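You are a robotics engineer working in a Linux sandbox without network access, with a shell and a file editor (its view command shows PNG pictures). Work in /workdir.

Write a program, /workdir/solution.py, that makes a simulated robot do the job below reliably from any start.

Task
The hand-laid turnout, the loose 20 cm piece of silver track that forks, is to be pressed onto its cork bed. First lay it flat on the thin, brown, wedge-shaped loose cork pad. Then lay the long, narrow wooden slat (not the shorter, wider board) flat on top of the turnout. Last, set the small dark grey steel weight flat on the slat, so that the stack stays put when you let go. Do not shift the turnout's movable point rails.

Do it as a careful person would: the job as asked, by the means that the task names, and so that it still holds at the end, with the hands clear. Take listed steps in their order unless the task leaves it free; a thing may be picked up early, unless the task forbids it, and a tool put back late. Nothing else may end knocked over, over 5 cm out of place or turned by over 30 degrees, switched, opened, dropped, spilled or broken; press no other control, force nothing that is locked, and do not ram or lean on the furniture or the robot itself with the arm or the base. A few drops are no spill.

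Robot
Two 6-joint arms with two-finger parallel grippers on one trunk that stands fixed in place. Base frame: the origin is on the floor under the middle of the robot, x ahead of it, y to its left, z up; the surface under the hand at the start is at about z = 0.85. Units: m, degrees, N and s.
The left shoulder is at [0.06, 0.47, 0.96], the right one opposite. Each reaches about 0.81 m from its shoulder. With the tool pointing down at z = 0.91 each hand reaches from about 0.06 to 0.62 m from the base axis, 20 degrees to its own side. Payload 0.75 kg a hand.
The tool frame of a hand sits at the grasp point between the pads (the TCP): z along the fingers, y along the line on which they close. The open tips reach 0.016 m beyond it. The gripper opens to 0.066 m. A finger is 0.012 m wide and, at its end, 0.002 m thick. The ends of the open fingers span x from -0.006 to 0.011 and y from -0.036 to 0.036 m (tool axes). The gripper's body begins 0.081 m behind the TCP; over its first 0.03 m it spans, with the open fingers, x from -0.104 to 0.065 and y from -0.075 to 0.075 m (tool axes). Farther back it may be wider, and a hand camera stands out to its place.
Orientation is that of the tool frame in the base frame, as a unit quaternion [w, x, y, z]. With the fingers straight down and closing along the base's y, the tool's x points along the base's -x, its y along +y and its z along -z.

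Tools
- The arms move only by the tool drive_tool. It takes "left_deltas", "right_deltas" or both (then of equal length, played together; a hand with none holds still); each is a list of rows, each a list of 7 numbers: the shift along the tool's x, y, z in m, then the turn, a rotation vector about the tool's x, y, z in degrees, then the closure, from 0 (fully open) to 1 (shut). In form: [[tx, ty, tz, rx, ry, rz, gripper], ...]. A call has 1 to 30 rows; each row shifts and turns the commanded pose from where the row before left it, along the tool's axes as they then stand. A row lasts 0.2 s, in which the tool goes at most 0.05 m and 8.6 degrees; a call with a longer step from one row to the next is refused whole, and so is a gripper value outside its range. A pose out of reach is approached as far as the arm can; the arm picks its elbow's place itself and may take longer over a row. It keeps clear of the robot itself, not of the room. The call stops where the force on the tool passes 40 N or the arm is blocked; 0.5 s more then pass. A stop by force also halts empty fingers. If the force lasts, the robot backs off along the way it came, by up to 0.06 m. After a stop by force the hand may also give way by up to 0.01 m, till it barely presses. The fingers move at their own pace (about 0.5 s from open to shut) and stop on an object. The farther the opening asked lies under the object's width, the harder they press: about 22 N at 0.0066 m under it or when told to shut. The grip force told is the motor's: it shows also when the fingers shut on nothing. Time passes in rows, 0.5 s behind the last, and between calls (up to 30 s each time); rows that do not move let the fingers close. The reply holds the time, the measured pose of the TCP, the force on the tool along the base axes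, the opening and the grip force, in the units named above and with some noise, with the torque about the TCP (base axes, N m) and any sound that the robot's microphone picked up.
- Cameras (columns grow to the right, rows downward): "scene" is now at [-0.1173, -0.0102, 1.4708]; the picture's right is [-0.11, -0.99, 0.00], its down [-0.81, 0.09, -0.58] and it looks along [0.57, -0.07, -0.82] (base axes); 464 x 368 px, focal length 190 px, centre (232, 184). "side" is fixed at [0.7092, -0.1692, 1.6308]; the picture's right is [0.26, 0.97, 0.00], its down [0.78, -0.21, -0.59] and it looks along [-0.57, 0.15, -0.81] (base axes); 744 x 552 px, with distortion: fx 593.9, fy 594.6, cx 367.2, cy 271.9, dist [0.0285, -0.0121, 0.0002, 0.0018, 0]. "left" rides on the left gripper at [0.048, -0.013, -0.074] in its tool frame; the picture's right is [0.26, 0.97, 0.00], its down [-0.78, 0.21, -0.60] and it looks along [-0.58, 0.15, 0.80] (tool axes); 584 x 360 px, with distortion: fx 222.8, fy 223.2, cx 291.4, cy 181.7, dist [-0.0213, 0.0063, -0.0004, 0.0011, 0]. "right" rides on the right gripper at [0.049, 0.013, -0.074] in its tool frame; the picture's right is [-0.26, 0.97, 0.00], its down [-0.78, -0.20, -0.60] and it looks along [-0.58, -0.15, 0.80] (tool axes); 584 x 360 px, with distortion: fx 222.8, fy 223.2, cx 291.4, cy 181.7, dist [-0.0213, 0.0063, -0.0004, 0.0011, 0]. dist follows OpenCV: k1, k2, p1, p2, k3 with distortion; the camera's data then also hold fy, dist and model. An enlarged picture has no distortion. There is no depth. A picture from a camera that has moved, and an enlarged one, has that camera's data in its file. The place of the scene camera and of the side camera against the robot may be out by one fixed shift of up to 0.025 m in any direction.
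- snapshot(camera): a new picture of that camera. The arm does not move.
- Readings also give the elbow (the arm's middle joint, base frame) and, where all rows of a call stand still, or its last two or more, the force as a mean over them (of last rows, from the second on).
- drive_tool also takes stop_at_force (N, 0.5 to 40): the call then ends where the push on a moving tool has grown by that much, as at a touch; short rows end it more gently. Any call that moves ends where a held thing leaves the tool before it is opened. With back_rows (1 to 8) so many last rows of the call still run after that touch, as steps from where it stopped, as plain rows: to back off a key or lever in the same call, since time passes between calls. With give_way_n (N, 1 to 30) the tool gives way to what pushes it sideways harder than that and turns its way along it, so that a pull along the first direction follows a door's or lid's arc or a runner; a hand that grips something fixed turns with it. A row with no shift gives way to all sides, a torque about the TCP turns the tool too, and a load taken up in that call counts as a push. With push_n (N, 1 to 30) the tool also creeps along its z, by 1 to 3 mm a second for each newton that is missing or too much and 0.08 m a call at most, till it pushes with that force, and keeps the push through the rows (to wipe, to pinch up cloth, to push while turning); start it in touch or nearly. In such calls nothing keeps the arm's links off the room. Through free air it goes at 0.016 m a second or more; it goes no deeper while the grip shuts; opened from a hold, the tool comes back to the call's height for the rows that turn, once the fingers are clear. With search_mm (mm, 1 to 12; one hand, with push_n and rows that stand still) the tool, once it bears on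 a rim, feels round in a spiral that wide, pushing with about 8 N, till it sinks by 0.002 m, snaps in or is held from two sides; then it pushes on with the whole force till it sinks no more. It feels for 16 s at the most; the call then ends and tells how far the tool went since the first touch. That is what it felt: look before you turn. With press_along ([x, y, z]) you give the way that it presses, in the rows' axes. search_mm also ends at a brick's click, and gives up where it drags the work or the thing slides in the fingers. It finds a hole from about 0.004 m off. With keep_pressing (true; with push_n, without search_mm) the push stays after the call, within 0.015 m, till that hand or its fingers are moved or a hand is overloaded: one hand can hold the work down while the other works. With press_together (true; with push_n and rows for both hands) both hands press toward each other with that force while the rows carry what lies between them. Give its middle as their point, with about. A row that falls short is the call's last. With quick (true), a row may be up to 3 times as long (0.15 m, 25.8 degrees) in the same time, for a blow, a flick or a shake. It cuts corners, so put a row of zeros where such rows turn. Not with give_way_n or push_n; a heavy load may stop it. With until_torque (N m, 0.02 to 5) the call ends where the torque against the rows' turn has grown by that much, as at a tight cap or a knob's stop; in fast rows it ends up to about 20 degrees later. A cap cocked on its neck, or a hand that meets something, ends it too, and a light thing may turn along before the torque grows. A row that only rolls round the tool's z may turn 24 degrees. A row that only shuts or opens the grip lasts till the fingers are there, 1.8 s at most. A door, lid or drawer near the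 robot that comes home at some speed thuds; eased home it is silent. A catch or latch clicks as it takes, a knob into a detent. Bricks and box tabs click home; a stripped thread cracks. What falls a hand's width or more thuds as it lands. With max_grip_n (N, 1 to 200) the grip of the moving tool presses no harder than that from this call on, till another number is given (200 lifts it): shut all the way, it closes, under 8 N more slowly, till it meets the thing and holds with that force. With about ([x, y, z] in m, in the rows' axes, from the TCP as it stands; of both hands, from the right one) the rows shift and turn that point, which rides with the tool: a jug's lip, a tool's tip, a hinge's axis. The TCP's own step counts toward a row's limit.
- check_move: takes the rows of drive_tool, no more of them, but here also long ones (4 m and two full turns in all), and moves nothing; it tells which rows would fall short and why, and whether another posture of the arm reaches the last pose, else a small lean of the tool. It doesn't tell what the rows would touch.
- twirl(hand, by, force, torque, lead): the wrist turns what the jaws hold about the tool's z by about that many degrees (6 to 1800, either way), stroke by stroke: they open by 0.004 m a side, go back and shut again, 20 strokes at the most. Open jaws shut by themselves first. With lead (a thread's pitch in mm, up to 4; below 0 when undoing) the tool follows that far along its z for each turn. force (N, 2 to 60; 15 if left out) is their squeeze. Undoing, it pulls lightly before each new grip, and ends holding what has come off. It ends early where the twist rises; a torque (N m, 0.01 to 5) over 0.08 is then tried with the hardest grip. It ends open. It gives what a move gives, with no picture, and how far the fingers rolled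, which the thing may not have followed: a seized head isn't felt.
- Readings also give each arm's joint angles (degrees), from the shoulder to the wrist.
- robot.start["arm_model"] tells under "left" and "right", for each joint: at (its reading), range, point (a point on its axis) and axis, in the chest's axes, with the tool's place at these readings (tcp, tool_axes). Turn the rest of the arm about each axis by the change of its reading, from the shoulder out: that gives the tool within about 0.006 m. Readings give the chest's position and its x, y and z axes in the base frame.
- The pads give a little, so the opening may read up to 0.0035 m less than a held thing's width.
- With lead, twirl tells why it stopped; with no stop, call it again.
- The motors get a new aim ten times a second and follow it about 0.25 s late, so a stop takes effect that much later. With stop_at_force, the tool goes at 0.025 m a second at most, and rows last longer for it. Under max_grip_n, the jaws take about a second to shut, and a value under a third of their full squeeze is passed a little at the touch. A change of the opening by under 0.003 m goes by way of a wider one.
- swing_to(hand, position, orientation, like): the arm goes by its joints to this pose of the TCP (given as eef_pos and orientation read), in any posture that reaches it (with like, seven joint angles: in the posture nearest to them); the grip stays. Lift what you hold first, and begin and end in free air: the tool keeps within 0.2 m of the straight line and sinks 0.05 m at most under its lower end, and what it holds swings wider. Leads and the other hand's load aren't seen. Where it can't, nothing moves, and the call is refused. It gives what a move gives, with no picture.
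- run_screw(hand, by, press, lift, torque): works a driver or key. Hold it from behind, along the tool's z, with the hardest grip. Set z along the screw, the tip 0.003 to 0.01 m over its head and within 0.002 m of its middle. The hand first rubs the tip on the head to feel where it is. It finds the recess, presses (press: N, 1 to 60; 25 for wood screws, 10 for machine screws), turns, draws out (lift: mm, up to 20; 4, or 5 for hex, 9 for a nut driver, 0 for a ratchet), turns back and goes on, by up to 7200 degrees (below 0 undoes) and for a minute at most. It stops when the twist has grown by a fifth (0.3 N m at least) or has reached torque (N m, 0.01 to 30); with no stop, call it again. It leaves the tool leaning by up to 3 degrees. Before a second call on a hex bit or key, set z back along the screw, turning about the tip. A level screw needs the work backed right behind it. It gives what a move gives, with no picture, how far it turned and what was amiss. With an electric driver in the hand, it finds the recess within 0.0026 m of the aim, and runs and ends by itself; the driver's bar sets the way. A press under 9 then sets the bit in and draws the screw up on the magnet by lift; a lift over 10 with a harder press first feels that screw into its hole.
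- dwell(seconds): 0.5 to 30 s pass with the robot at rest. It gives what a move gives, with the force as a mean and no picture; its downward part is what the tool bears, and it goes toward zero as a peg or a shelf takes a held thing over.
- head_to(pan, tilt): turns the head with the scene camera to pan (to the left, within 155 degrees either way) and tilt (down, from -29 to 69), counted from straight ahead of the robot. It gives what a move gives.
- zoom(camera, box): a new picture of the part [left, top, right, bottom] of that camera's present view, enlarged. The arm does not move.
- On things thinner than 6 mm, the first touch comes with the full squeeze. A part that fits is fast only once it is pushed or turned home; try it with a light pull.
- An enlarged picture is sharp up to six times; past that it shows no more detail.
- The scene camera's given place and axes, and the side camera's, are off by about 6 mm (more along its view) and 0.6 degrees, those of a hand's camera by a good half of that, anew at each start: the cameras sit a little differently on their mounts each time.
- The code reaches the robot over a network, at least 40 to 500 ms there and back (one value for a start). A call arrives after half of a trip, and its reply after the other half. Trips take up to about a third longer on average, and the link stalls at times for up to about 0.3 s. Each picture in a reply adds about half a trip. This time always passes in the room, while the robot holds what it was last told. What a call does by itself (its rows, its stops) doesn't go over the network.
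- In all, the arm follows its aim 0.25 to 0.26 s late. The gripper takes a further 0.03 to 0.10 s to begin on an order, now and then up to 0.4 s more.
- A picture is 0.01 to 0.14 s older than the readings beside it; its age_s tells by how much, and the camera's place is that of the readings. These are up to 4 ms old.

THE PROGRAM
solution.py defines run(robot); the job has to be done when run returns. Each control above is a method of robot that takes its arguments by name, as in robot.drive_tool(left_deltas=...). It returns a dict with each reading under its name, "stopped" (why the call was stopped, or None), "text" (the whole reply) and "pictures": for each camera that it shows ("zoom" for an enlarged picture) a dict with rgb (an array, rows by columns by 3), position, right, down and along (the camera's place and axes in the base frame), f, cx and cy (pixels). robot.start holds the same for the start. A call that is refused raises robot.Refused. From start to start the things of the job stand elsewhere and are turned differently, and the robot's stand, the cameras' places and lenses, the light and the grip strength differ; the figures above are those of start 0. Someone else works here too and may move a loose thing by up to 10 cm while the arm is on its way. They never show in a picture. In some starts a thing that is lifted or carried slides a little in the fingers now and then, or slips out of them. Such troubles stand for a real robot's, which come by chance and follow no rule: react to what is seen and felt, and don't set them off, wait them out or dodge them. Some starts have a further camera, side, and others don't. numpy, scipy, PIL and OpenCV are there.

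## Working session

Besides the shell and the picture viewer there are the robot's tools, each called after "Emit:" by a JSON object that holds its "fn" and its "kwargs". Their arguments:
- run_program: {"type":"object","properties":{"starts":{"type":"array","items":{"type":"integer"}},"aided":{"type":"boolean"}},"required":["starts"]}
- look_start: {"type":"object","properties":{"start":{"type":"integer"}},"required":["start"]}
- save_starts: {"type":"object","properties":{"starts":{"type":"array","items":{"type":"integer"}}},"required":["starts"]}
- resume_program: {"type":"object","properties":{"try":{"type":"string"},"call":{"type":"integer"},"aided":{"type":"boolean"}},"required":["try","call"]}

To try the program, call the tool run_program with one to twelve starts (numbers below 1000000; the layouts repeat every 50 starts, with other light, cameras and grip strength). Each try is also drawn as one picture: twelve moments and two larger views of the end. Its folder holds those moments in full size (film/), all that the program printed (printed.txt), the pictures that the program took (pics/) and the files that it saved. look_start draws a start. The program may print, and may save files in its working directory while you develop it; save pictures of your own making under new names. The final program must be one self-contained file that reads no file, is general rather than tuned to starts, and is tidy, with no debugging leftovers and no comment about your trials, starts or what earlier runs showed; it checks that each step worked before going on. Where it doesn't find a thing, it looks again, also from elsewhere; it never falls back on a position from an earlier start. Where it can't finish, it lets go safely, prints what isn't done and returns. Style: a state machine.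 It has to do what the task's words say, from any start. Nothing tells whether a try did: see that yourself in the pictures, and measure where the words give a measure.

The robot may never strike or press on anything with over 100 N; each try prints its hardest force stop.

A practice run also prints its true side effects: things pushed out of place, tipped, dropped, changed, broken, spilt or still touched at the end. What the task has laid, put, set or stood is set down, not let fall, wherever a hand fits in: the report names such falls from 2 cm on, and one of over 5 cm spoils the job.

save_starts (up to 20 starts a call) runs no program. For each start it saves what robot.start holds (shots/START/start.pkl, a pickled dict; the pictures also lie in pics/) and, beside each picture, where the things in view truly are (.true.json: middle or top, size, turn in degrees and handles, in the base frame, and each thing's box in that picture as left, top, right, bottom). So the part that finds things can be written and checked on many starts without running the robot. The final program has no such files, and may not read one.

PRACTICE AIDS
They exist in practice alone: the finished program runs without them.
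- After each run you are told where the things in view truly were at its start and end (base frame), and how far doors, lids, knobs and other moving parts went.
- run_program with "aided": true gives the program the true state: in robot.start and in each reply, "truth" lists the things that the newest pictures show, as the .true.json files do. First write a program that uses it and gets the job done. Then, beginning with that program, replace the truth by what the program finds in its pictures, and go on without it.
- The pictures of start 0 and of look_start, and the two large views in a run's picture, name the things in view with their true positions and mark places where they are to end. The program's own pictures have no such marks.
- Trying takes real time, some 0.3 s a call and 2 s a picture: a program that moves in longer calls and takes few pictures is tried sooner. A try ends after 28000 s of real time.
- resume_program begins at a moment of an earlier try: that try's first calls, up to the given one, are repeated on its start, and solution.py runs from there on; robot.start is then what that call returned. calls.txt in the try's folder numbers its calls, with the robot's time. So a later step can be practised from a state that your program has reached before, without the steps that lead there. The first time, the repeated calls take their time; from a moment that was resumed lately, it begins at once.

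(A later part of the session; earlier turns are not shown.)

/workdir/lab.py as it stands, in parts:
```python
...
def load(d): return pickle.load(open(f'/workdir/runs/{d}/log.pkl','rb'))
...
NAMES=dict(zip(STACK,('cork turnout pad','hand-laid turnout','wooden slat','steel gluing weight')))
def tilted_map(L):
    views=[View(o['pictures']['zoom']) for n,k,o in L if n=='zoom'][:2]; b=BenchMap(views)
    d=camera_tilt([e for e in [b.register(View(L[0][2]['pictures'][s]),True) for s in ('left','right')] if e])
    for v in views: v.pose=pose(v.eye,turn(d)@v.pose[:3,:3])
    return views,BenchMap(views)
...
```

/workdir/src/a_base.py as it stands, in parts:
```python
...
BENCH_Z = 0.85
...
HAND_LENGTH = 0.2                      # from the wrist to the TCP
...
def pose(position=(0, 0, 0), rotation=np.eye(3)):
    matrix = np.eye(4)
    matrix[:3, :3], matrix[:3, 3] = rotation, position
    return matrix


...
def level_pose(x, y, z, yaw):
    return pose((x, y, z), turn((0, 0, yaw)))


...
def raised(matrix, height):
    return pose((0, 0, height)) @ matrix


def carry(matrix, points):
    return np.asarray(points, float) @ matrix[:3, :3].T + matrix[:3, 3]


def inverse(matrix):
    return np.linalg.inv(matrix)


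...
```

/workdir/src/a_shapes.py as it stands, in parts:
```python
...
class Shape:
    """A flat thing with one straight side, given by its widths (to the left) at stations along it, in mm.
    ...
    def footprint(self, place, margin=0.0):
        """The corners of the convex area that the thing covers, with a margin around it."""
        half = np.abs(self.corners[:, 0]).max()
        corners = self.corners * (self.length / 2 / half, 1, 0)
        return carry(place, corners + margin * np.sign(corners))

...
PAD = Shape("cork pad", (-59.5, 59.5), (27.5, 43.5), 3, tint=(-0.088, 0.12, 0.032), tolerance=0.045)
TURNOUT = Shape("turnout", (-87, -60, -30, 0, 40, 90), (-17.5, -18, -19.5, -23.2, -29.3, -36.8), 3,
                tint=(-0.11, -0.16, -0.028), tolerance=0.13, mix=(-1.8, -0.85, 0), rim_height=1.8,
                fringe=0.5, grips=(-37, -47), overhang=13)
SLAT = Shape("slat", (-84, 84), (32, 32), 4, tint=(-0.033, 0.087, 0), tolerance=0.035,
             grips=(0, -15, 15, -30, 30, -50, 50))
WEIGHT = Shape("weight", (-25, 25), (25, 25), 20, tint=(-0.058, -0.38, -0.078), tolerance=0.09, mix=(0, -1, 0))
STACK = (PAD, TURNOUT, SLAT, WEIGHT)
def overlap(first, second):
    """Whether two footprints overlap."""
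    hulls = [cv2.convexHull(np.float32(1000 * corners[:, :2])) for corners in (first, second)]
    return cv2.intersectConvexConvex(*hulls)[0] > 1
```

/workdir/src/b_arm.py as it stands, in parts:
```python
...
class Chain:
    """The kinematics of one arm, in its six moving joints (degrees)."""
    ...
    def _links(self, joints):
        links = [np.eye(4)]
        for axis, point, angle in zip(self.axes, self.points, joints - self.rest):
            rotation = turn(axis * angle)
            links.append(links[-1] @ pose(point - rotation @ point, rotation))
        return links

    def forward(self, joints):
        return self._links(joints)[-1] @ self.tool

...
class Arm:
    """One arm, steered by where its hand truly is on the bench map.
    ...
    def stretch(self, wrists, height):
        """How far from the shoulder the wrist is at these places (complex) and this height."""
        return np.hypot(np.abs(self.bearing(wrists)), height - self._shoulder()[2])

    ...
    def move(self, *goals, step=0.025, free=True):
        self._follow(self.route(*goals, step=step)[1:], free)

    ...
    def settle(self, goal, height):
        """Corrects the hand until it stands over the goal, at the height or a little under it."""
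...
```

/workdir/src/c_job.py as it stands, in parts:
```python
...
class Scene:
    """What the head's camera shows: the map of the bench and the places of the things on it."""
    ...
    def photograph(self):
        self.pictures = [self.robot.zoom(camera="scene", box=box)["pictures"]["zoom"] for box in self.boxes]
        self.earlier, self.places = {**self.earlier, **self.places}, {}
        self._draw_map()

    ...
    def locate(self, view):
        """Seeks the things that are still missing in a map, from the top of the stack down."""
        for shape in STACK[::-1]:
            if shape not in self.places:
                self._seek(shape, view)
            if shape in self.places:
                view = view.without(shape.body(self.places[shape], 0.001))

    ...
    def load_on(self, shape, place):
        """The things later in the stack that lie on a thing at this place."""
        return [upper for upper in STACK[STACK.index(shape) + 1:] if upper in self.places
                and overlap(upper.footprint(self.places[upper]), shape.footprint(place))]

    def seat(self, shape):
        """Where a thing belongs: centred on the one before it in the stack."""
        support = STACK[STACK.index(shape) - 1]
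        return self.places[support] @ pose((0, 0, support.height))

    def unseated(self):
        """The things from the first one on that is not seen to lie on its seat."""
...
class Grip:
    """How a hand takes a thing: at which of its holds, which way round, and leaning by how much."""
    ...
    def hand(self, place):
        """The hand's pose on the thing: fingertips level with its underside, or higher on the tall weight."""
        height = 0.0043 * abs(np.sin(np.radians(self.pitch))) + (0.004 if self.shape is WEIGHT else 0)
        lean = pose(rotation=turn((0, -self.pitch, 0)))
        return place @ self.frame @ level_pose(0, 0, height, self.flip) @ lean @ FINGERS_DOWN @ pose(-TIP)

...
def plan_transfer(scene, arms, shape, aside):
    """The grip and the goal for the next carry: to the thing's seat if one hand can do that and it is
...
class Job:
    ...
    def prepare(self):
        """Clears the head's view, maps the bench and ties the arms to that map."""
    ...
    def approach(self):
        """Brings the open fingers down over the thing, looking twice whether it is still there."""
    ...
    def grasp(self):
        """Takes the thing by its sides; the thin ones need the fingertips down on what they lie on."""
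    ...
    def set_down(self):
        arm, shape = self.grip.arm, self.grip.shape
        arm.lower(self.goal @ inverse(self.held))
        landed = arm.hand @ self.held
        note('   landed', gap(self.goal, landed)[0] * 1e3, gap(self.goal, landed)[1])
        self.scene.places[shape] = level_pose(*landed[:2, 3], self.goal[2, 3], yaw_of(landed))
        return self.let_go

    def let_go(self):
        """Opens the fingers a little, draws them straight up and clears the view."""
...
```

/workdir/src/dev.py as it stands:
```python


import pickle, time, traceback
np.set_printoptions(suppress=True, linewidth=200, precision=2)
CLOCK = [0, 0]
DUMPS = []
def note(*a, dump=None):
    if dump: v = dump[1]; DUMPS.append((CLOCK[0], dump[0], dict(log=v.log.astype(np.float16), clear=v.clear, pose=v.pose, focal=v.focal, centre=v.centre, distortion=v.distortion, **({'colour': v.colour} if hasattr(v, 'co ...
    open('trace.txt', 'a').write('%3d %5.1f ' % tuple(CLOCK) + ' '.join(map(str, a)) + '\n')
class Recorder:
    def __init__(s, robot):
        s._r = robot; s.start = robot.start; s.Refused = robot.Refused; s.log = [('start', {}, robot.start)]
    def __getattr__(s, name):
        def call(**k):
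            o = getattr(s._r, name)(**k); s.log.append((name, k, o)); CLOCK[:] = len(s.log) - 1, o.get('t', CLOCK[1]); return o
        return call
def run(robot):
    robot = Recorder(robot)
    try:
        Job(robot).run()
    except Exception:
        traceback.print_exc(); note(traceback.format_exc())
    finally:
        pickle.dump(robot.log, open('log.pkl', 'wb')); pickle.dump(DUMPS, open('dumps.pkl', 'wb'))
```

View /workdir/runs/013_start4/film.png

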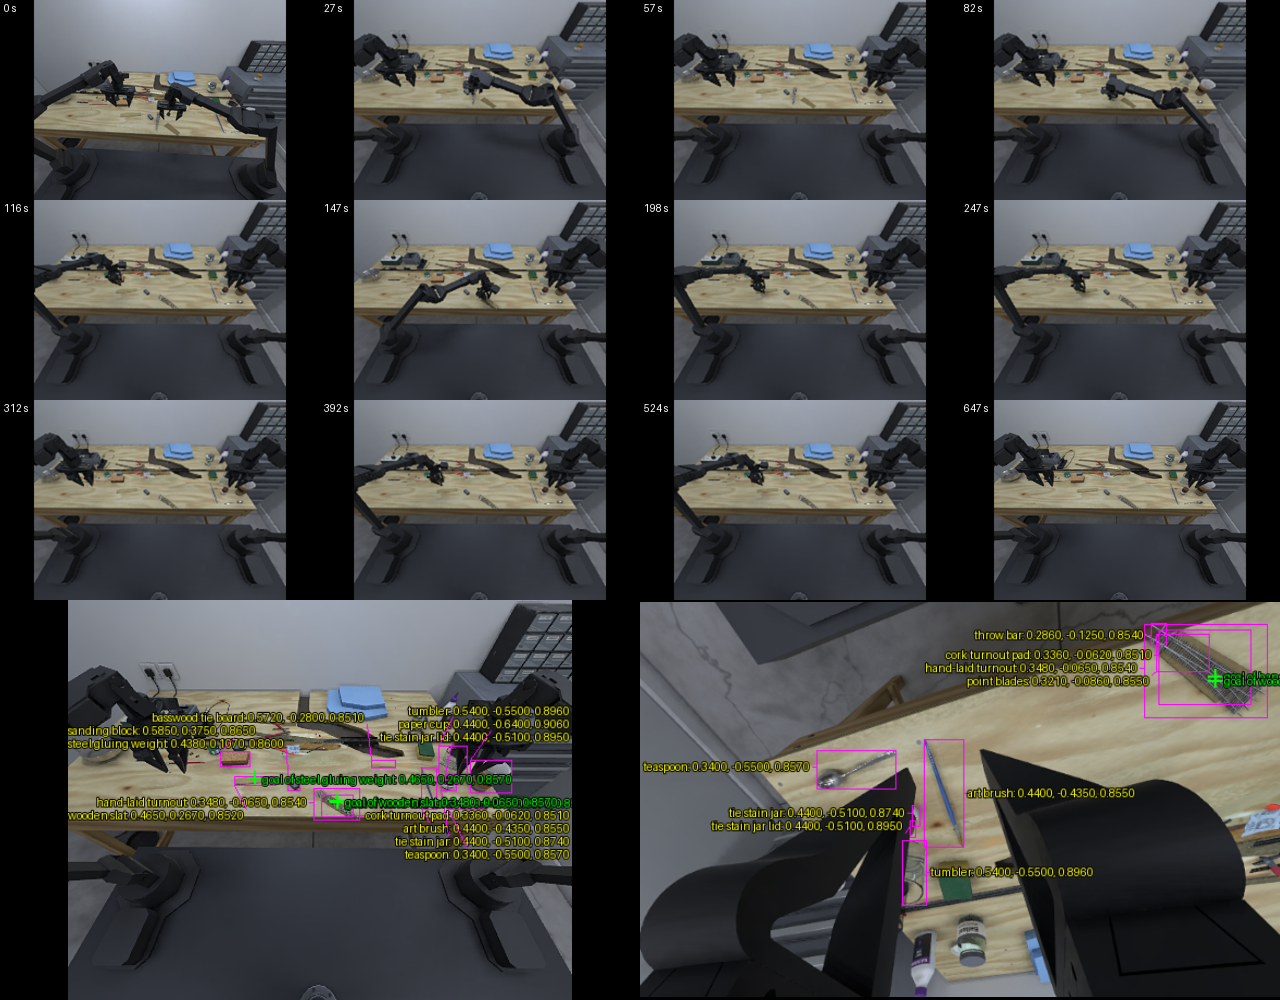

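```bash
cd /workdir && cat > t37.py <<'E'
import pickle,sys,numpy as np
np.set_printoptions(suppress=True,linewidth=220,precision=1)
L=pickle.load(open(f'runs/{sys.argv[1]}/log.pkl','rb')); s=sys.argv[2]
for i in range(int(sys.argv[3]),int(sys.argv[4])+1):
    n,k,o=L[i]
    if s+'_eef_pos' not in o: continue
    rows=k.get(s+'_deltas')
    print(i,n[:5],len(rows) if rows else '',np.array(o[s+'_eef_pos'])*1e3,np.array(o[s+'_joint angles']),'F',np.array(o[s+'_ft_force']),'T',np.round(o[s+'_torque'],2).tolist(),(o['stopped'] or '')[:30])
E
python3 t37.py 013_start4 left 78 97; python3 t37.py 013_start4 left 118 126; python3 t37.py 013_start4 left 160 170
cat > t38.py <<'E'
import pickle,glob,numpy as np
np.set_printoptions(suppress=True,linewidth=220,precision=1)
R=[]
for d in glob.glob('runs/01[23]_start*'):
    L=pickle.load(open(d+'/log.pkl','rb'))
    for i,(n,k,o) in enumerate(L):
        for s in ('left','right'):
            if k.get(s+'_deltas') and s+'_ft_force' in o:
                R.append((o[s+'_joint angles'][3],np.linalg.norm(o[s+'_ft_force']),bool(o['stopped']),d,i))
R.sort()
a=np.array([r[:3] for r in R],float)
for lo in range(20,110,5):
    m=(a[:,0]>=lo)&(a[:,0]<lo+5)
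    if m.any(): print(lo,m.sum(),'F p50 %.1f p90 %.1f max %.1f'%(np.median(a[m,1]),np.percentile(a[m,1],90),a[m,1].max()),'stops',int(a[m,2].sum()))
for r in R:
    if r[2]: print(r)
E
python3 t38.py
```

```text
78 drive 4 [457.5 290.1 881.7] [ 17.3  18.7   0.  101.8  19.2  54.5 -73.9] F [ 0.8  0.5 -9.8] T [-0.12, -0.27, 0.09] 
80 drive 19 [327.8  -0.1 904.2] [ 54.2  38.5   0.   63.5  17.4  75.3 -79.7] F [-14.6  21.5  -2.6] T [-0.31, -0.16, 0.17] 
82 drive 5 [350.  -50.8 889.3] [ 55.3  55.5   0.   34.5  16.7  86.4 -74.9] F [-20.5  30.1  -4. ] T [-0.34, -0.1, 0.09] 
83 drive 2 [349.9 -51.5 889.8] [ 55.4  55.9   0.   33.7  16.7  86.8 -74.7] F [-20.9  31.7  -4.1] T [-0.36, -0.17, 0.09] 
85 drive 3 [349.5 -50.8 883.1] [ 55.5  56.    0.   34.9  16.5  85.9 -75.3] F [ 13.3 -17.2   4.8] T [0.28, 0.21, -0.08] stopped in row 3 (left hand): 
86 drive 22 [458.3 290.  910.5] [ 16.6  15.8   0.  100.4  20.1  57.9 -73.8] F [18.2 -5.5 -1.7] T [0.14, 0.36, -0.11] 
87 drive 4 [458.8 289.4 891.4] [ 16.8  17.5   0.  101.8  20.7  54.8 -75.2] F [ 4.3 -0.7  6.3] T [-0.01, 0.36, -0.04] 
89 drive 6 [457.8 288.7 884.1] [ 17.1  18.1   0.  102.5  20.5  53.6 -75.1] F [1.7 0.8 5.5] T [-0.07, 0.33, -0.09] 
90 drive 4 [457.1 288.3 881.1] [ 17.1  18.5   0.  102.5  20.6  53.6 -75.2] F [-4.9  1.6  2.7] T [-0.09, -0.16, 0.05] 
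91 drive 3 [458.3 289.5 881.6] [ 17.1  18.5   0.  102.3  20.1  53.6 -74.9] F [-13.3   6.6   0. ] T [-0.08, 0.36, -0.07] 
92 drive 3 [458.7 289.3 881.8] [ 17.2  18.5   0.  102.3  20.1  53.5 -74.6] F [-13.8   4.7   0.3] T [0.09, 0.07, -0.08] 
93 drive 3 [458.8 289.4 881.2] [ 17.2  18.6   0.  102.2  20.   53.5 -74.5] F [ 3.4 -0.6  5.6] T [0.0, 0.06, -0.06] 
94 drive 3 [457.5 289.5 880.2] [ 17.2  18.6   0.  102.5  20.   53.5 -74.5] F [ 4.3 -0.4  6.6] T [0.04, 0.34, -0.1] 
95 drive 4 [457.1 289.8 878.2] [ 17.2  18.8   0.  102.5  20.   53.4 -74.5] F [-0.7  0.3  4.7] T [-0.07, -0.12, 0.03] 
96 drive 4 [456.8 289.8 877.2] [ 17.2  18.9   0.  102.6  20.   53.4 -74.5] F [ 3.2 -1.2  5.7] T [0.06, 0.32, -0.1] 
97 drive 1 [456.8 289.9 877. ] [ 17.2  18.9   0.  102.6  20.   53.4 -74.5] F [-1.6 -0.2  0. ] T [0.05, -0.21, 0.06] 
118 drive 4 [456.4 289.7 879.8] [ 17.5  18.6   0.  102.3  19.   53.8 -73.7] F [ -0.5   1.1 -10.2] T [-0.13, -0.37, 0.1] 
120 drive 20 [325.8   1.  898.1] [ 54.5  38.9   0.   63.9  16.7  75.1 -79.2] F [-15.6  21.6  -2.4] T [-0.29, -0.11, 0.17] 
122 drive 5 [348.6 -50.9 885.4] [ 55.5  55.8   0.   34.7  16.5  86.3 -74.9] F [-20.2  31.   -4.2] T [-0.31, -0.15, 0.06] 
123 drive 2 [348.2 -52.7 890.2] [ 55.5  55.9   0.   33.7  16.9  86.9 -74.5] F [-4.4  5.1 -8.1] T [-0.23, -0.3, 0.09] 
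125 drive 4 [348.5 -52.4 887.5] [ 55.5  55.5   0.   35.   16.8  85.8 -74.6] F [  7.6 -10.5   1.6] T [0.21, 0.11, -0.05] stopped in row 3 (left hand): 
126 drive 20 [457.9 285.3 908.9] [ 17.4  16.1   0.  100.2  19.9  57.7 -72.5] F [18.2 -5.8 -1.8] T [0.16, 0.3, -0.14] 
161 drive 5 [350.2 -50.1 883.5] [ 55.4  56.4   0.   33.9  16.4  86.8 -74.3] F [-21.6  31.1  -3.6] T [-0.19, -0.25, 0.06] 
162 drive 2 [349.3 -51.  885.6] [ 55.3  56.    0.   34.4  17.   86.4 -75.1] F [ 6.9 -9.9  3.2] T [0.24, 0.25, -0.1] stopped in row 2 (left hand): 
163 drive 20 [459.7 287.3 908.3] [ 17.1  16.3   0.  100.   19.9  57.7 -72.3] F [18.  -6.1 -2.4] T [0.13, 0.3, -0.16] 
164 drive 4 [459.8 289.1 885.1] [ 17.2  18.4   0.  101.6  19.6  54.5 -74.4] F [2.5 0.  6.2] T [-0.02, 0.41, -0.03] 
166 drive 4 [459.4 289.7 878.8] [ 17.2  19.    0.  102.   19.6  53.5 -74.3] F [ 4.  -0.5  7. ] T [0.07, 0.33, -0.16] 
167 drive 2 [458.3 288.9 877.2] [ 17.4  19.1   0.  102.2  19.6  53.3 -74.2] F [-0.7  1.3  4.1] T [-0.1, -0.11, 0.03] 
168 drive 3 [458.1 288.7 874.3] [ 17.4  19.5   0.  102.2  19.6  53.2 -74.2] F [ 0.1 -0.3  5.7] T [0.08, 0.34, -0.08] 
169 drive 3 [459.3 288.8 873.3] [ 17.5  19.6   0.  102.3  19.5  52.7 -73.8] F [2.5 0.7 6.2] T [-0.05, 0.36, -0.1] 
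170 drive 3 [458.7 288.8 871.6] [ 17.5  19.8   0.  102.4  19.5  52.7 -75.1] F [0.1 0.7 4.9] T [-0.02, 0.2, 0.0] 
30 13 F p50 22.8 p90 37.9 max 38.2 stops 4
35 34 F p50 18.4 p90 34.3 max 37.1 stops 4
40 98 F p50 28.3 p90 33.4 max 37.1 stops 0
45 120 F p50 10.7 p90 29.4 max 36.0 stops 1
50 433 F p50 10.0 p90 26.5 max 33.1 stops 0
55 154 F p50 8.8 p90 23.4 max 27.7 stops 0
60 154 F p50 9.3 p90 25.5 max 28.5 stops 0
65 97 F p50 13.8 p90 24.1 max 29.2 stops 1
70 54 F p50 9.1 p90 22.6 max 25.6 stops 1
75 110 F p50 8.6 p90 20.5 max 23.9 stops 1
80 133 F p50 9.1 p90 18.3 max 23.2 stops 1
85 145 F p50 8.9 p90 15.3 max 20.2 stops 1
90 263 F p50 7.8 p90 16.2 max 23.6 stops 0
95 320 F p50 8.3 p90 17.6 max 21.0 stops 2
100 272 F p50 7.4 p90 15.1 max 19.5 stops 1
105 70 F p50 7.6 p90 17.8 max 19.5 stops 0
(34.2, np.float64(19.269405802982096), True, 'runs/013_start4', 269)
(34.3, np.float64(22.83703133071372), True, 'runs/013_start4', 197)
(34.4, np.float64(12.484390253432485), True, 'runs/013_start4', 162)
(34.9, np.float64(22.265893200139086), True, 'runs/013_start4', 85)
(35.0, np.float64(10.79814798935447), True, 'runs/013_start4', 231)
(35.0, np.float64(13.060245020672468), True, 'runs/013_start4', 125)
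(35.2, np.float64(8.684468895678076), True, 'runs/013_start4', 309)
(35.2, np.float64(21.644860821913362), True, 'runs/013_start4', 347)
(45.3, np.float64(8.927485648266257), True, 'runs/013_start12', 107)
(66.7, np.float64(2.3937418407171647), True, 'runs/013_start1', 58)
(71.2, np.float64(22.73081608741754), True, 'runs/013_start10', 152)
(78.6, np.float64(19.819434906172273), True, 'runs/013_start10', 54)
(83.6, np.float64(14.184851074297537), True, 'runs/013_start12', 60)
(85.2, np.float64(5.012983143797713), True, 'runs/013_start12', 83)
(96.3, np.float64(15.605768164367944), True, 'runs/012_start0', 293)
(97.6, np.float64(17.795224078386877), True, 'runs/012_start0', 23)
(104.4, np.float64(14.142489172702238), True, 'runs/013_start12', 195)
```

```bash
cd /workdir && cat lab.py; cat t14.py; cat > t39.py <<'E'
from lab import *
import pickle
L=pickle.load(open('runs/013_start4/log.pkl','rb')); st=L[0][2]
ch=Chain(st['arm_model']['left'],pose(st["chest position"], np.array(st["chest axes"]).T))
for e in range(20,80,5):
    j=ch.rest.copy(); j[2]=e
    w=carry(ch.forward(j),(0,0,-0.2)); 
    links=ch._links(j); wp=carry(links[4],ch.points[4])
    print(e,np.linalg.norm(wp-ch.points[1]).round(4),np.linalg.norm(w-ch.points[1]).round(4))
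E
python3 t39.py
```

```text
import pickle, glob, sys, time
SRC=''.join(open('/workdir/src/'+f).read() for f in sorted(__import__('os').listdir('/workdir/src')) if f[0] in 'abc' and f.endswith('.py'))
exec(SRC)
np.set_printoptions(suppress=True, linewidth=200, precision=2)
def load(d): return pickle.load(open(f'/workdir/runs/{d}/log.pkl','rb'))
RUNS=['005_start3']+[f'006_start{k}' for k in range(4,16)]
def show(log): 
    return np.clip(np.exp(log)-4,0,255).astype(np.uint8)[...,::-1]
def ortho(log): return np.ascontiguousarray(show(log)[::-1,::-1])
NAMES=dict(zip(STACK,('cork turnout pad','hand-laid turnout','wooden slat','steel gluing weight')))
def tilted_map(L):
    views=[View(o['pictures']['zoom']) for n,k,o in L if n=='zoom'][:2]; b=BenchMap(views)
    d=camera_tilt([e for e in [b.register(View(L[0][2]['pictures'][s]),True) for s in ('left','right')] if e])
    for v in views: v.pose=pose(v.eye,turn(d)@v.pose[:3,:3])
    return views,BenchMap(views)
def note(*a,dump=None):
    if a: print(*a)
from lab import *
class Fake:
    class Refused(Exception): pass
    def __init__(s,L): s.L=L; s.start=L[0][2]; s.i=0
    def __getattr__(s,n):
        def c(**k):
            s.i+=1; assert s.L[s.i][0]==n,(n,s.L[s.i][0]); return s.L[s.i][2]
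        return c
for r in RUNS[int(sys.argv[1]):int(sys.argv[2])]:
    t=time.time(); j=Job(Fake(load(r))); print(r); j.prepare(); t1=time.time(); j.decide(); t2=time.time()
    sc=j.scene; sc.places[TURNOUT]=sc.seat(TURNOUT); plan_transfer(sc,j.arms,SLAT,False); t3=time.time(); sc.places[SLAT]=sc.seat(SLAT); plan_transfer(sc,j.arms,WEIGHT,False); print('times',t1-t,t2-t1,t3-t2)
    if r==RUNS[int(sys.argv[1])]:
        P=sc.bench.points@(1,1j,0); im=ortho(sc.bench.log); im[(sc.room(WEIGHT)(P)==0)[::-1,::-1]]//=2; cv2.imwrite('v/a.png',im)
20 0.6042 0.6042
25 0.6016 0.6016
30 0.5978 0.5978
35 0.5929 0.593
40 0.5869 0.587
45 0.5798 0.5799
50 0.5716 0.5716
55 0.5622 0.5623
60 0.5519 0.552
65 0.5404 0.5405
70 0.528 0.5281
75 0.5145 0.5146
```

```bash
cd /workdir && ls shots | tr '\n' ' '; ls shots/0 shots/0/*; python3 - <<'E'
import pickle,glob,json,numpy as np
for s in sorted(map(int,__import__('os').listdir('/workdir/shots'))):
    f=glob.glob(f'/workdir/shots/{s}/pics/*scene.true.json') or glob.glob(f'/workdir/shots/{s}/*scene.true.json')
    T=json.load(open(f[0])); T=T if isinstance(T,list) else T.get('things')
    d={t['name']:t for t in T}
    print(s,*['%s(%.0f %.0f %.0f)'%(k,*(np.array(d[n]['centre'][:2])*1e3),d[n]['yaw']) if n in d else k+'?' for k,n in zip('PTSW',('cork turnout pad','hand-laid turnout','wooden slat','steel gluing weight'))])
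E
```

```text
0 1 10 11 12 13 14 15 16 17 18 19 2 20 21 22 23 24 25 26 27 28 29 3 4 5 6 7 8 9 shots/0/start.pkl

shots/0:
pics
start.pkl

shots/0/pics:
000_left.json
000_left.png
000_left.true.json
000_right.json
000_right.png
000_right.true.json
000_scene.json
000_scene.png
000_scene.true.json
000_side.json
000_side.png
000_side.true.json
0 P(403 -261 -115) T(309 -60 -90) S(411 111 -118) W(227 66 -136)
1 P(454 -94 156) T(359 -10 -90) S(422 186 -27) W(441 77 9)
2 P(307 -247 -102) T(359 -60 -90) S(454 108 -75) W(369 104 73)
3 P(302 -117 75) T(309 40 -90) S(477 77 104) W(215 106 127)
4 P(336 -61 45) T(409 40 -90) S(458 274 98) W(438 107 42)
5 P(366 -191 -11) T(359 -60 -90) S(395 201 123) W(288 60 4)
6 P(359 -203 94) T(359 -10 -90) S(447 192 -7) W(327 84 -121)
7 P(315 -157 -140) T(359 -10 -90) S(398 222 5) W(493 50 -14)
8 P(406 -148 -92) T(359 40 -90) S(414 251 0) W(336 131 21)
9 P(437 -160 76) T(359 -60 -90) S(427 237 -102) W(300 151 91)
10 P(455 -35 -16) T(359 40 -90) S(435 172 4) W(360 259 65)
11 P(295 -114 2) T(309 -10 -90) S(417 205 168) W(265 197 -25)
12 P(248 -216 82) T(309 -60 -90) S(398 151 -171) W(357 83 -30)
13 P(371 -110 36) T(359 -10 -90) S(504 130 124) W(369 118 108)
14 P(346 -197 81) T(309 -10 -90) S(399 184 26) W(240 153 171)
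15 P(288 -166 -90) T(359 -60 -90) S(432 59 65) W(303 76 153)
16 P(366 -172 40) T(409 40 -90) S(462 261 -163) W(486 162 -79)
17 P(466 -208 -73) T(359 -60 -90) S(401 143 -116) W(391 -13 -5)
18 P(433 -214 35) T(359 -60 -90) S(445 177 91) W(343 97 141)
19 P(404 -184 -81) T(309 -60 -90) S(411 137 180) W(419 41 174)
20 P(436 -187 -50) T(359 -10 -90) S(499 39 96) W(420 88 -108)
21 P(314 -45 -148) T(359 40 -90) S(489 163 -149) W(282 136 -75)
22 P(270 -63 -134) T(309 40 -90) S(352 280 81) W(386 107 -16)
23 P(429 -158 -157) T(359 -10 -90) S(519 98 -98) W(370 111 91)
24 P(454 -171 -161) T(409 -10 -90) S(562 112 108) W(468 203 68)
25 P(444 -234 135) T(359 -60 -90) S(375 107 1) W(347 -1 -73)
26 P(414 -167 -21) T(409 -60 -90) S(497 58 -71) W(362 106 58)
27 P(323 -267 81) T(409 -60 -90) S(462 90 140) W(313 125 97)
28 P(413 -151 157) T(359 -10 -90) S(510 86 -81) W(294 45 25)
29 P(241 -129 -14) T(309 -60 -90) S(442 59 57) W(333 57 -40)
```

```bash
cd /workdir && cat > t40.py <<'E'
from lab import *
import json,lab
G=vars(lab)
def note(*a,dump=None): pass
G['note']=note
OFF={TURNOUT:(0.08-7.24j)/1e3,PAD:(0.04+3.81j)/1e3,SLAT:0,WEIGHT:0}; DYAW={TURNOUT:86.85,PAD:3.8,SLAT:0,WEIGHT:0}
L=load('013_start4')
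class Fake:
    def __init__(s,st): s.start=st
arms=[Arm(Fake(L[0][2]),s) for s in ('left','right')]
bench=tilted_map(L)[1]
def layout(s):
    T=json.load(open(f'/workdir/shots/{s}/pics/000_scene.true.json')); T=T if isinstance(T,list) else T.get('things'); d={t['name']:t for t in T}; out={}
    for sh in STACK:
        t=d[NAMES[sh]]; yaw=t['yaw']+DYAW[sh]; p=complex(*t['centre'][:2])-OFF[sh]*np.exp(1j*np.radians(yaw)); out[sh]=level_pose(p.real,p.imag,BENCH_Z,yaw)
    return out
def stretches(grip,a,b):
    return [float(grip.arm.stretch(carry(raised(grip.hand(p),0.025),(0,0,-HAND_LENGTH))@(1,1j,0),carry(raised(grip.hand(p),0.025),(0,0,-HAND_LENGTH))[2])) for p in (a,b)]
def sim(places):
    sc=Scene.__new__(Scene); sc.places=places; sc.bench=bench; sc.earlier={}
    X=bench.points[...,0]; sc._clutter=lambda size: X>0.56
    out=[]; mx=0
    for k in range(9):
        un=sc.unseated()
        if not un: break
        shape,*later=un
        itw=sc.load_on(shape,sc.places[shape])+[o for o in later if overlap(o.footprint(sc.places[o],0.008),shape.footprint(sc.seat(shape)))]
        shape=max(itw,key=STACK.index,default=shape)
        try: grip,goal,pur=plan_transfer(sc,arms,shape,bool(itw))
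        except Trouble as t: out.append('FAIL '+shape.name); mx=9; break
        st=stretches(grip,sc.places[shape],goal); mx=max(mx,*st)
        out.append('%s%s%s(o%.0f f%d p%d %.0f %.0f)'%(shape.name[0].upper(),grip.arm.side[0],'*' if pur=='spot' else '',grip.offset*1e3,grip.flip>0,grip.pitch,st[0]*1e3,st[1]*1e3))
        sc.places[shape]=goal
    return mx,out
if __name__=='__main__':
    if len(sys.argv)>2: G['EASY_STRETCH'],G['FULL_STRETCH']=map(float,sys.argv[1:3])
    for s in range(30):
        mx,out=sim(layout(s)); print(s,'%.0f'%(mx*1e3),*out)
E
time python3 t40.py 0.555 0.586
```

```text
0 555 Tr(o-37 f1 p0 487 452) Sl*(o0 f0 p0 520 555) Sr(o0 f1 p8 555 402) Wr(o0 f1 p8 554 405)
1 568 Tr(o-37 f1 p8 566 568) Sl*(o0 f0 p0 481 535) Sr(o0 f1 p8 560 554) Wl*(o0 f0 p8 549 553) Wr(o0 f0 p8 553 556)
2 561 Tr(o-37 f1 p0 510 386) Sl*(o-15 f0 p8 517 558) Sr(o0 f1 p0 550 360) Wl*(o0 f1 p0 499 561) Wr(o0 f0 p0 561 363)
3 578 Tr(o-37 f0 p8 567 395) Sl(o15 f1 p24 505 570) Wr(o0 f0 p16 578 403)
4 568 Tl*(o-37 f1 p0 538 530) Tr(o-37 f0 p8 568 449) Sl*(o0 f1 p0 464 506) Sr(o-15 f0 p16 559 442) Wl*(o0 f1 p0 541 536) Wr(o0 f0 p8 561 488)
5 568 Tr(o-37 f0 p0 513 412) Sl*(o0 f1 p0 452 562) Sr(o0 f0 p8 560 417) Wr(o0 f0 p16 568 401)
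6 573 Tr(o-37 f0 p0 555 409) Sl*(o0 f0 p0 497 558) Sr(o15 f1 p8 564 406) Wr(o0 f1 p16 573 400)
7 570 Tr(o-37 f1 p0 552 464) Sl*(o0 f0 p0 441 560) Sr(o0 f1 p0 560 430) Wl*(o0 f0 p16 570 530) Wr(o0 f1 p0 556 432)
8 571 Tr(o-37 f1 p-16 571 554) Sl*(o0 f0 p8 414 555) Sr(o0 f1 p0 555 491) Wl*(o0 f0 p0 458 561) Wr(o0 f1 p0 561 494)
9 561 Tr(o-37 f0 p0 513 484) Sl*(o0 f0 p0 455 555) Sr(o0 f1 p8 555 490) Wl*(o0 f1 p0 424 561) Wr(o0 f0 p0 561 514)
10 575 Tr(o-37 f0 p16 574 557) Sl(o-30 f0 p24 418 573) Wl*(o0 f1 p0 391 518) Wr(o0 f0 p16 563 575)
11 561 Tr(o-37 f0 p0 533 425) Sl*(o0 f1 p0 466 543) Sr(o-15 f0 p8 555 421) Wl*(o0 f0 p0 370 561) Wr(o0 f1 p0 561 449)
12 561 Tr(o-37 f0 p0 489 319) Sl*(o0 f1 p8 467 560) Sr(o0 f0 p0 535 349) Wl*(o0 f0 p0 509 561) Wr(o0 f1 p0 561 352)
13 561 Tr(o-37 f0 p0 555 461) Sl*(o0 f1 p8 549 535) Sr(o0 f0 p0 560 497) Wl*(o0 f1 p0 490 561) Wr(o0 f0 p0 561 500)
14 561 Tr(o-37 f0 p0 533 396) Sl*(o0 f0 p0 464 555) Sr(o0 f1 p8 555 402) Wl*(o0 f1 p0 390 561) Wr(o0 f0 p0 561 426)
15 561 Tr(o-37 f1 p0 510 430) Sr(o-15 f0 p24 561 331) Wl*(o0 f1 p0 485 561) Wr(o0 f0 p0 561 407)
16 563 Tl*(o-37 f1 p0 538 550) Tr(o-37 f0 p8 563 387) Sl*(o0 f1 p0 474 555) Sr(o0 f0 p8 555 422) Wl*(o0 f0 p0 545 561) Wr(o0 f1 p0 561 454)
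17 567 Tr(o-37 f0 p0 513 506) Sl*(o0 f0 p0 491 548) Sr(o0 f1 p8 547 494) Wr(o0 f0 p8 567 507)
18 561 Tr(o-37 f0 p0 513 440) Sl*(o0 f1 p8 485 560) Sr(o0 f0 p0 535 476) Wl*(o0 f1 p0 490 561) Wr(o0 f0 p0 561 478)
19 557 Tr(o-37 f1 p0 487 483) Sl*(o0 f1 p0 503 555) Sr(o0 f0 p8 555 453) Wl*(o0 f1 p8 557 552) Wr(o0 f0 p0 555 468)
20 576 Tr(o-37 f0 p0 555 483) Sl*(o15 f1 p16 576 576) Sr(o0 f1 p0 551 487) Wl*(o0 f0 p0 543 561) Wr(o0 f1 p0 561 488)
21 585 Tl(o-37 f0 p8 499 578) Sl(o0 f1 p-8 557 582) Wl(o0 f0 p8 399 585)
22 575 Tl(o-37 f0 p8 477 557) Sl(o15 f1 p8 358 567) Wl(o0 f0 p8 484 575)
23 571 Tr(o-37 f1 p0 552 540) Sl*(o-15 f0 p16 571 550) Sr(o0 f1 p0 551 506) Wl*(o0 f1 p0 495 561) Wr(o0 f0 p0 561 508)
24 579 Tr(o-37 f1 p-8 562 579) Sl*(o15 f1 p16 574 574) Sr(o0 f0 p0 527 517) Wl*(o0 f1 p0 507 554) Wr(o0 f0 p8 553 491)
25 565 Tr(o-37 f0 p0 513 484) Sl*(o-15 f0 p8 473 565) Sr(o15 f1 p8 565 464) Wr(o0 f1 p8 549 470)
26 565 Tr(o-37 f0 p0 541 465) Sl*(o0 f0 p16 565 543) Sr(o0 f1 p0 550 484) Wl*(o0 f1 p0 493 561) Wr(o0 f0 p0 561 486)
27 561 Tr(o-37 f0 p0 541 340) Sl*(o0 f1 p8 542 555) Sr(o0 f0 p0 555 364) Wl*(o0 f1 p0 451 561) Wr(o0 f0 p0 561 367)
28 562 Tr(o-37 f1 p0 552 517) Sl*(o-15 f0 p16 553 556) Sr(o0 f0 p0 553 500) Wr(o0 f0 p8 562 489)
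29 565 Tr(o-37 f0 p0 489 397) Sr(o-15 f0 p24 565 384) Wl*(o0 f0 p0 516 561) Wr(o0 f1 p0 561 410)
real	6m23.482s
user	5m48.753s
sys	0m1.294s
```

```bash
cd /workdir && cat > t41.py <<'E'
import pickle,glob,re,sys,numpy as np
for d in sorted(sum([glob.glob(f'runs/{r}_start*') for r in sys.argv[1:]],[])):
    try: L=pickle.load(open(d+'/log.pkl','rb'))
    except Exception: continue
    ev=[(int(m[1]),m[2]) for m in (re.match(r'\s*(\d+)\s+[\d.]+ (.*)',l) for l in open(d+'/trace.txt')) if m]
    T={}; cur=None
    for i,(n,k,o) in enumerate(L):
        for t in o.get('truth') or []:
            if t['name']=='hand-laid turnout': cur=t
        T[i]=cur
    if cur is None: continue
    for j,(i,l) in enumerate(ev):
        if l.startswith('PLAN turnout'):
            seg=[]
            for i2,l2 in ev[j+1:]:
                if l2.startswith('PLAN') or l2=='survey': break
                seg.append((i2,l2))
            g=[(a,b) for a,b in seg if 'grasped' in b]
            if not g: print(d[5:],i,'no grasp',[b for a,b in seg if 'pinch' in b or 'rub' in b or 'TROUB' in b]); continue
            end=[a for a,b in seg if b in('set_down','recover')]; end=end[0] if end else seg[-1][0]
            dr=[round(1e3*(T[k]['foot_top_z'][1]-T[k]['foot_top_z'][0])) for k in range(g[0][0]+1,end)]
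            w=l.split(); sq=[b.split()[1:] for a,b in seg if 'squeeze' in b]; rub=[b.split()[1] for a,b in seg if 'rub' in b]
            print(d[5:],i,w[2],'o%.0f'%(1e3*float(w[4])),'f',w[6],'p',w[8],re.sub(r'\s+',' ',g[0][1]).replace('grasped ',''),sq[0] if sq else '',rub,'ext',dr)
E
python3 t41.py 011 012 013
```

```text
012_start0 6 right o-37 f 180 p 0  [0.2 2.08 3.35] [ 0.66 -0.19 -0.65] ['18.3', '21.9'] ['4.5'] ext [14, 15]
012_start0 28 no grasp ['TROUBLE the turnout is not where it was']
012_start0 37 right o-37 f 180 p 0  [0. 0.09 3.05] [0.57 0.04 0.2 ] ['18.7', '22.1'] ['2.7'] ext [15, 16, 17, 17, 17, 17]
012_start0 67 right o-37 f 180 p 0  [-0.12 1.41 1.91] [ 0.25 -0.17 0.09] ['18.8', '21.5'] ['0.4', '0.7', '1.1'] ext [11, 11, 9, 9, 10, 10, 10]
012_start0 99 right o-37 f 180 p 0  [-1.05 0.89 1.77] [ 0.21 -0.02 0.16] ['18.4', '21.8'] ['0.1', '0.0', '3.0'] ext [11, 11, 10, 10, 18, 18]
012_start0 135 right o-37 f 180 p 0  [0.38 1.86 1.92] [ 0.24 -0.17 -0.09] ['18.5', '20.7'] ['0.8', '2.8'] ext [5, 5, 5, 5, 5, 5]
012_start0 168 right o-37 f 180 p 0  [0.57 0.7 1.34] [ 0.12 -0.33 -0.08] ['18.6', '22.2'] ['0.2', '1.0'] ext [7, 7, 7, 7, 6, 6]
012_start0 204 right o-37 f 180 p 0  [0. 1.07 1.31] [ 0.19 -0.43 -0.18] ['18.7', '22.6'] ['0.0', '1.2'] ext [12, 12, 10, 10, 11, 11, 10, 10, 8]
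012_start0 242 right o-37 f 180 p 0  [-0.79 2.2 1.6 ] [ 0.11 -0.11 0.19] ['18.4', '21.6'] ['1.1'] ext [15, 15, 14, 14, 14, 14]
012_start0 273 right o-37 f 180 p 0  [0.95 1.09 1.11] [ 0.23 -0.34 -0.22] ['18.9', '21.9'] ['0.0', '0.0', '1.4'] ext [3, 3]
012_start2 6 right o-37 f 180 p 0  [0.36 1.91 0.29] [ 0.52 -0.24 0.18] ['18.5', '29.2'] ['0.0', '0.6', '0.3', '1.2'] ext [6, 6, 19, 19, 19, 18]
012_start5 6 no grasp ['TROUBLE the turnout is not where it was']
012_start5 15 right o-37 f 0 p 0  [-0.21 -0.62 0.12] [-0.16 -0.08 0.24] ['18.7', '17.3'] ['0.6', '0.2', '1.3'] ext [16, 15, 17, 17, 16, 17, 16]
012_start6 6 no grasp ['TROUBLE the turnout is not where it was']
012_start6 15 right o-37 f 0 p 0  [-0.39 0.67 0.61] [-0.01 0.04 0.14] ['18.4', '25.8'] ['0.0', '0.1', '1.0'] ext [18, 17, 24, 24, 24, 24]
012_start7 6 no grasp ['TROUBLE the turnout is not where it was']
012_start7 15 right o-37 f 180 p 0  [ 0.72 -1.1 0.11] [-0.01 -0.08 -0.38] ['18.4', '30.1'] ['0.0', '4.0'] ext [4, 5, 4, 4, 4, 4]
012_start7 41 right o-37 f 180 p 0  [1.07 1.74 0.03] [ 0.29 -0.37 0.13] ['18.6', '32.7'] ['0.2', '0.1', '0.0', '0.6', '2.0'] ext [3, 3, 3, 3, 3, 3, 3]
012_start7 122 right o-37 f 180 p 0  [ 0.79 -0.6 0.03] [-0.01 0.12 0.14] ['18.2', '33.2'] ['0.1', '0.0', '1.1'] ext [4, 3, 3, 3, 4, 4]
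012_start7 154 right o-37 f 180 p 0  [ 1.34 2.12 -1.04] [ 0.53 -0.25 -0.04] ['18.3', '32.8'] ['0.1', '0.0', '0.0', '0.2', '2.6'] ext [4, 4, 5, 5, 5, 5]
012_start7 193 right o-37 f 180 p 0  [-2.16 -0.09 0.08] [-0. 0.01 0.04] ['18.5', '31.4'] ['0.1', '2.0'] ext [4, 4, 4, 3, 5, 5]
012_start7 222 right o-37 f 180 p 0  [-0.24 0.96 -0.04] [ 0.1 -0.01 -0.23] ['18.7', '29.2'] ['0.0', '0.1', '2.5'] ext [4, 4, 3, 3, 3, 3]
012_start9 6 no grasp ['TROUBLE the turnout is not where it was']
012_start9 15 no grasp ['TROUBLE the turnout is not where it was']
012_start9 22 no grasp ['TROUBLE the turnout is not where it was']
012_start9 29 no grasp ['TROUBLE the turnout is not where it was']
012_start9 36 no grasp ['TROUBLE the turnout is not where it was']
012_start9 43 no grasp ['TROUBLE the turnout is not where it was']
013_start0 8 right o-37 f 180 p 0  [ 0.37 -0.16 0.59] [ 0.11 -0.12 0.21] ['18.8', '20.2'] ['0.3', '0.5', '0.7', '1.9'] ext [12, 12, 11, 11, 20, 19, 19]
013_start1 8 right o-37 f 180 p 0  [0.97 0.1 0.33] [ 0.14 0.05 -0.39] ['18.5', '30.3'] ['0.4', '2.9'] ext [3, 3, 4, 4, 4, 7, 7, 6, 6]
013_start10 8 right o-37 f 0 p 8  [ 2.86 -0.6 0.44] [ 0.38 -0.54 0.35] ['18.0', '29.1'] ['0.1', '0.0', '2.4'] ext [34, 34, 35]
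013_start10 40 right o-37 f 0 p 16  [2.3 0.32 0.71] [ 0.11 -0.49 0.1 ] ['17.9', '29.3'] ['0.0', '3.9'] ext [31, 31]
013_start10 59 right o-37 f 0 p 0  [1.21 0.16 0.26] [ 0.08 -0.16 0.26] ['18.3', '29.3'] ['0.0', '0.4', '0.0', '2.6'] ext [12, 12, 15, 15, 14, 14, 14]
013_start11 8 no grasp ['TROUBLE the turnout is not where it was']
013_start11 17 right o-37 f 0 p 0  [-0.08 -0.18 0.08] [-0.02 -0.23 -0.05] ['18.5', '29.6'] ['0.0', '2.6'] ext [4, 5, 16, 16, 16, 16, 16]
013_start12 8 right o-37 f 0 p 0  [ 0.42 0.35 -0.35] [ 0.32 0.11 -0.04] ['18.5', '30.8'] ['0.1', '0.1', '2.1'] ext [3, 3, 6, 6, 6, 6, 6, 6]
013_start13 8 right o-37 f 0 p 0  [ 0.58 -0.25 0.27] [0.01 0.1 0.06] ['18.6', '19.5'] ['0.2', '1.5'] ext [17, 16, 16, 16, 16, 17, 17]
013_start3 8 right o-37 f 0 p 0  [-0.73 0.09 0.41] [ 0.21 -0. 0.33] ['18.4', '33.3'] ['0.1', '3.3'] ext [3, 3, 3, 3, 4, 6, 6]
013_start4 8 no grasp ['   rub 0.0 -0.1', '   rub 0.1 -0.2', '   rub 0.1 -0.1', '   rub 0.0 -0.5', '   pinch 7 15.3 0.1', 'TROUBLE the turnout is not properly between the fingers']
013_start4 30 right o-37 f 0 p 16  [ 0.66 -0.17 0.88] [ 0.26 -0.63 0.24] ['18.3', '30.1'] ['1.2'] ext [35, 35, 37, 37, 38, 25, 25]
013_start5 8 right o-37 f 0 p 0  [0.24 0.02 0.46] [ 0.17 -0.09 0.21] ['18.5', '17.8'] ['0.1', '1.7'] ext [16, 16, 19, 19, 17, 17, 16]
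013_start7 8 right o-37 f 180 p 0  [-1.1 0.01 0.15] [-0.15 -0.14 -0.24] ['18.3', '30.3'] ['0.0', '4.0'] ext [5, 6, 9, 8, 12, 12, 12]
013_start8 8 no grasp ['TROUBLE the turnout is not where it was']
013_start8 17 right o-37 f 180 p 0  [ 0.33 1.21 -0.02] [ 0.21 -0.05 0.21] ['18.5', '29.3'] ['0.1', '0.1', '0.0', '1.0'] ext [4, 4, 6, 6, 12, 12, 11]
013_start9 8 no grasp ['TROUBLE the turnout is not where it was']
013_start9 17 right o-37 f 0 p 0  [0.41 1.82 0.54] [ 0.32 -0.12 0.15] ['18.4', '29.7'] ['0.0', '0.1', '0.0', '0.0'] ext [13, 13, 19, 19, 19, 19, 19]
```

```bash
cd /workdir && cat src/x_grasp.py; python3 - <<'E'
import pickle
L=pickle.load(open('/workdir/runs/013_start4/log.pkl','rb'))
for t in L[0][2]['truth']:
    if t['name'] in('hand-laid turnout','cork turnout pad','wooden slat','steel gluing weight','point blades','throw bar'): print(t)
E
```

```text
def turnout_truth(robot):
    for n,k,o in robot.log[::-1]:
        T={t['name']:t for t in o.get('truth') or []}
        if 'hand-laid turnout' in T:
            t=T['hand-laid turnout']; return np.array([*[1e3*c for c in t['centre']],t['yaw'],1e3*(t['foot_top_z'][1]-t['foot_top_z'][0]),T.get('point blades',{}).get('now',np.nan),1e3*T.get('throw bar',{}).get('now',np.nan)])
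VARIANTS=[('g3',-50),('g3',-35),('full',-50),('g7',-50),('stage',-50),('g3',-62),('g3',10),('full',60)]
class Exp(Job):
    def run(self):
        self.prepare(); scene=self.scene
        k=int(abs(self.robot.start['left_eef_pos'][0])*1e4)%6
        for how,off in VARIANTS[k:6]+VARIANTS[:k]+VARIANTS[6:]:
            try:
                scene.places.pop(TURNOUT,None); scene.locate(); place=scene.places[TURNOUT]
                arm=self.arms[1] if place[1,3]<0.02 else self.arms[0]
                w=np.interp(off+4,(-89,-60,-30,0,40,88),(17.5,18,19.5,23.2,29.3,36.5))/1000; TURNOUT.width=w
                self.grip=Grip(arm,TURNOUT,off/1000,0,0)
                self.approach(); hand=self.grip.hand(place)
                arm.touch_down(hand,0.012); z0=gap(hand,arm.hand)[0]*1e3
                out=[f'{how} {off} z {z0}']; last=[turnout_truth(self.robot)]; first=last[0]
                def mark(name):
                    t=turnout_truth(self.robot); d=t-last[0]; last[0]=t
                    out.append('%s %.1f/%.0f'%(name,arm.opening*1e3,self.robot.log[-1][2][arm.side+'_grasp_force'])+(''.join(' %s%+g'%(n,round(v,1)) for n,v in zip('x y z yaw ext - BAR'.split(),d) if abs(v)>0.01 and n!='-')))
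                arm.set_opening(w+0.005); mark('pre')
                if how=='stage':
                    for d in (0.0015,-0.002,-0.0055): arm.set_opening(w+d); mark('st')
                elif how!='full':
                    for _ in range(6):
                        o=arm.opening; arm.set_opening(0,max_grip_n=float(how[1:])); mark('c')
                        if abs(o-arm.opening)<0.0003 and arm.opening<w+0.002: break
                arm.set_opening(0,max_grip_n=200); mark('full')
                arm.look(scene.bench); base=arm.hand; back=pose(np.append(first[:2]-last[0][:2],0)/1000)@base
                arm.move(raised(base,0.008),raised(base,0.03),step=0.012); mark('lift')
                arm.move(raised(back,0.03),raised(back,0.004),step=0.012); arm.touch_down(back,0.012); mark('down')
                arm.set_opening(0.04); mark('open')
                print(' | '.join(out),'bar',last[0][-1])
            except Exception as t: print(how,off,'FAILED',str(t)[:90]); arm.set_opening(0.04,max_grip_n=200)
            arm.move(raised(arm.hand,0.03),arm.within_reach(raised(arm.hand,0.09),0.585),step=0.02); self.park(arm); scene.photograph()
Job=Exp
{'name': 'hand-laid turnout', 'centre': [0.409, 0.04, 0.851], 'size': [0.037, 0.003, 0.202], 'yaw': -90.0, 'tilt': 90, 'foot_top_z': [0.85, 0.853]}
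{'name': 'cork turnout pad', 'centre': [0.336, -0.061, 0.851], 'size': [0.12, 0.044, 0.003], 'yaw': 45.0, 'tilt': 0, 'foot_top_z': [0.85, 0.853]}
{'name': 'wooden slat', 'centre': [0.458, 0.274, 0.852], 'size': [0.168, 0.032, 0.004], 'yaw': 98.0, 'tilt': 0, 'foot_top_z': [0.85, 0.854]}
{'name': 'steel gluing weight', 'centre': [0.438, 0.107, 0.86], 'size': [0.05, 0.025, 0.02], 'yaw': 42.0, 'tilt': 0, 'foot_top_z': [0.85, 0.87]}
{'name': 'throw bar', 'centre': [0.323, 0.052, 0.851], 'handles': [[0.323, 0.062, 0.851]], 'moves': 'slides', 'axis': [0.0, 1.0, 0.0], 'now': 0.0, 'shut_open': [0.0, 0.002]}
{'name': 'point blades', 'centre': [0.376, 0.048, 0.852], 'moves': 'turns', 'axis': [0.0, 0.0, -1.0], 'pivot': [0.41, 0.047, 0.852], 'now': 0.0, 'shut_open': [0.0, 1.0]}
```

```bash
cd /workdir && rm -rf src_v3 && cp -r src src_v3 && cat > src/x_pitch.py <<'E'

def turnout_truth(robot):
    for n,k,o in robot.log[::-1]:
        T={t['name']:t for t in o.get('truth') or []}
        if 'hand-laid turnout' in T:
            t=T['hand-laid turnout']; return np.array([*[1e3*c for c in t['centre']],t['yaw'],1e3*(t['foot_top_z'][1]-t['foot_top_z'][0])])
VARIANTS=[(-37,-16),(-37,-8),(-37,4),(-37,0),(-30,0),(-30,12),(-22,0),(-37,-24)]
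class Exp(Job):
    def run(self):
        self.prepare(); scene=self.scene
        for off,pitch in VARIANTS:
            try:
                scene.photograph(); scene.locate(scene.bench); place=scene.places[TURNOUT]
                arm=self.arms[1]
                hold=Shape("turnout", (-87, -60, -30, 0, 40, 90), (-17.5, -18, -19.5, -23.2, -29.3, -36.8), 3, tint=(0,0,0), tolerance=0, grips=(off,)).holds[0]
                self.grip=Grip(arm,TURNOUT,hold,0,pitch); self.goal=place
                self.approach(); a=turnout_truth(self.robot); self.grasp(); out=[f'off {off} pitch {pitch} F {arm.grip_force}']
                def mark(): t=turnout_truth(self.robot); out.append('ext %.0f'%t[4])
                mark(); base=arm.hand
                arm.move(raised(base,0.012),step=0.02); mark()
                arm.move(pose((0,-0.04,0.012))@base,raised(base,0.012),step=0.02); mark()
                self.robot.dwell(seconds=8); mark()
                arm.move(raised(self.goal, 0.013) @ inverse(self.held), step=0.01); arm.settle(self.goal @ inverse(self.held), 0.008)
                self.set_down(); out.append(str(turnout_truth(self.robot)-a))
                print(' | '.join(out))
            except Exception as t: print(off,pitch,'FAILED',str(t)[:90])
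            self.let_go()
Job=Exp
E
cd src; cat a_base.py a_shapes.py b_arm.py c_job.py x_pitch.py dev.py > ../solution.py; python3 -m py_compile ../solution.py
```

```text
(no output)
```

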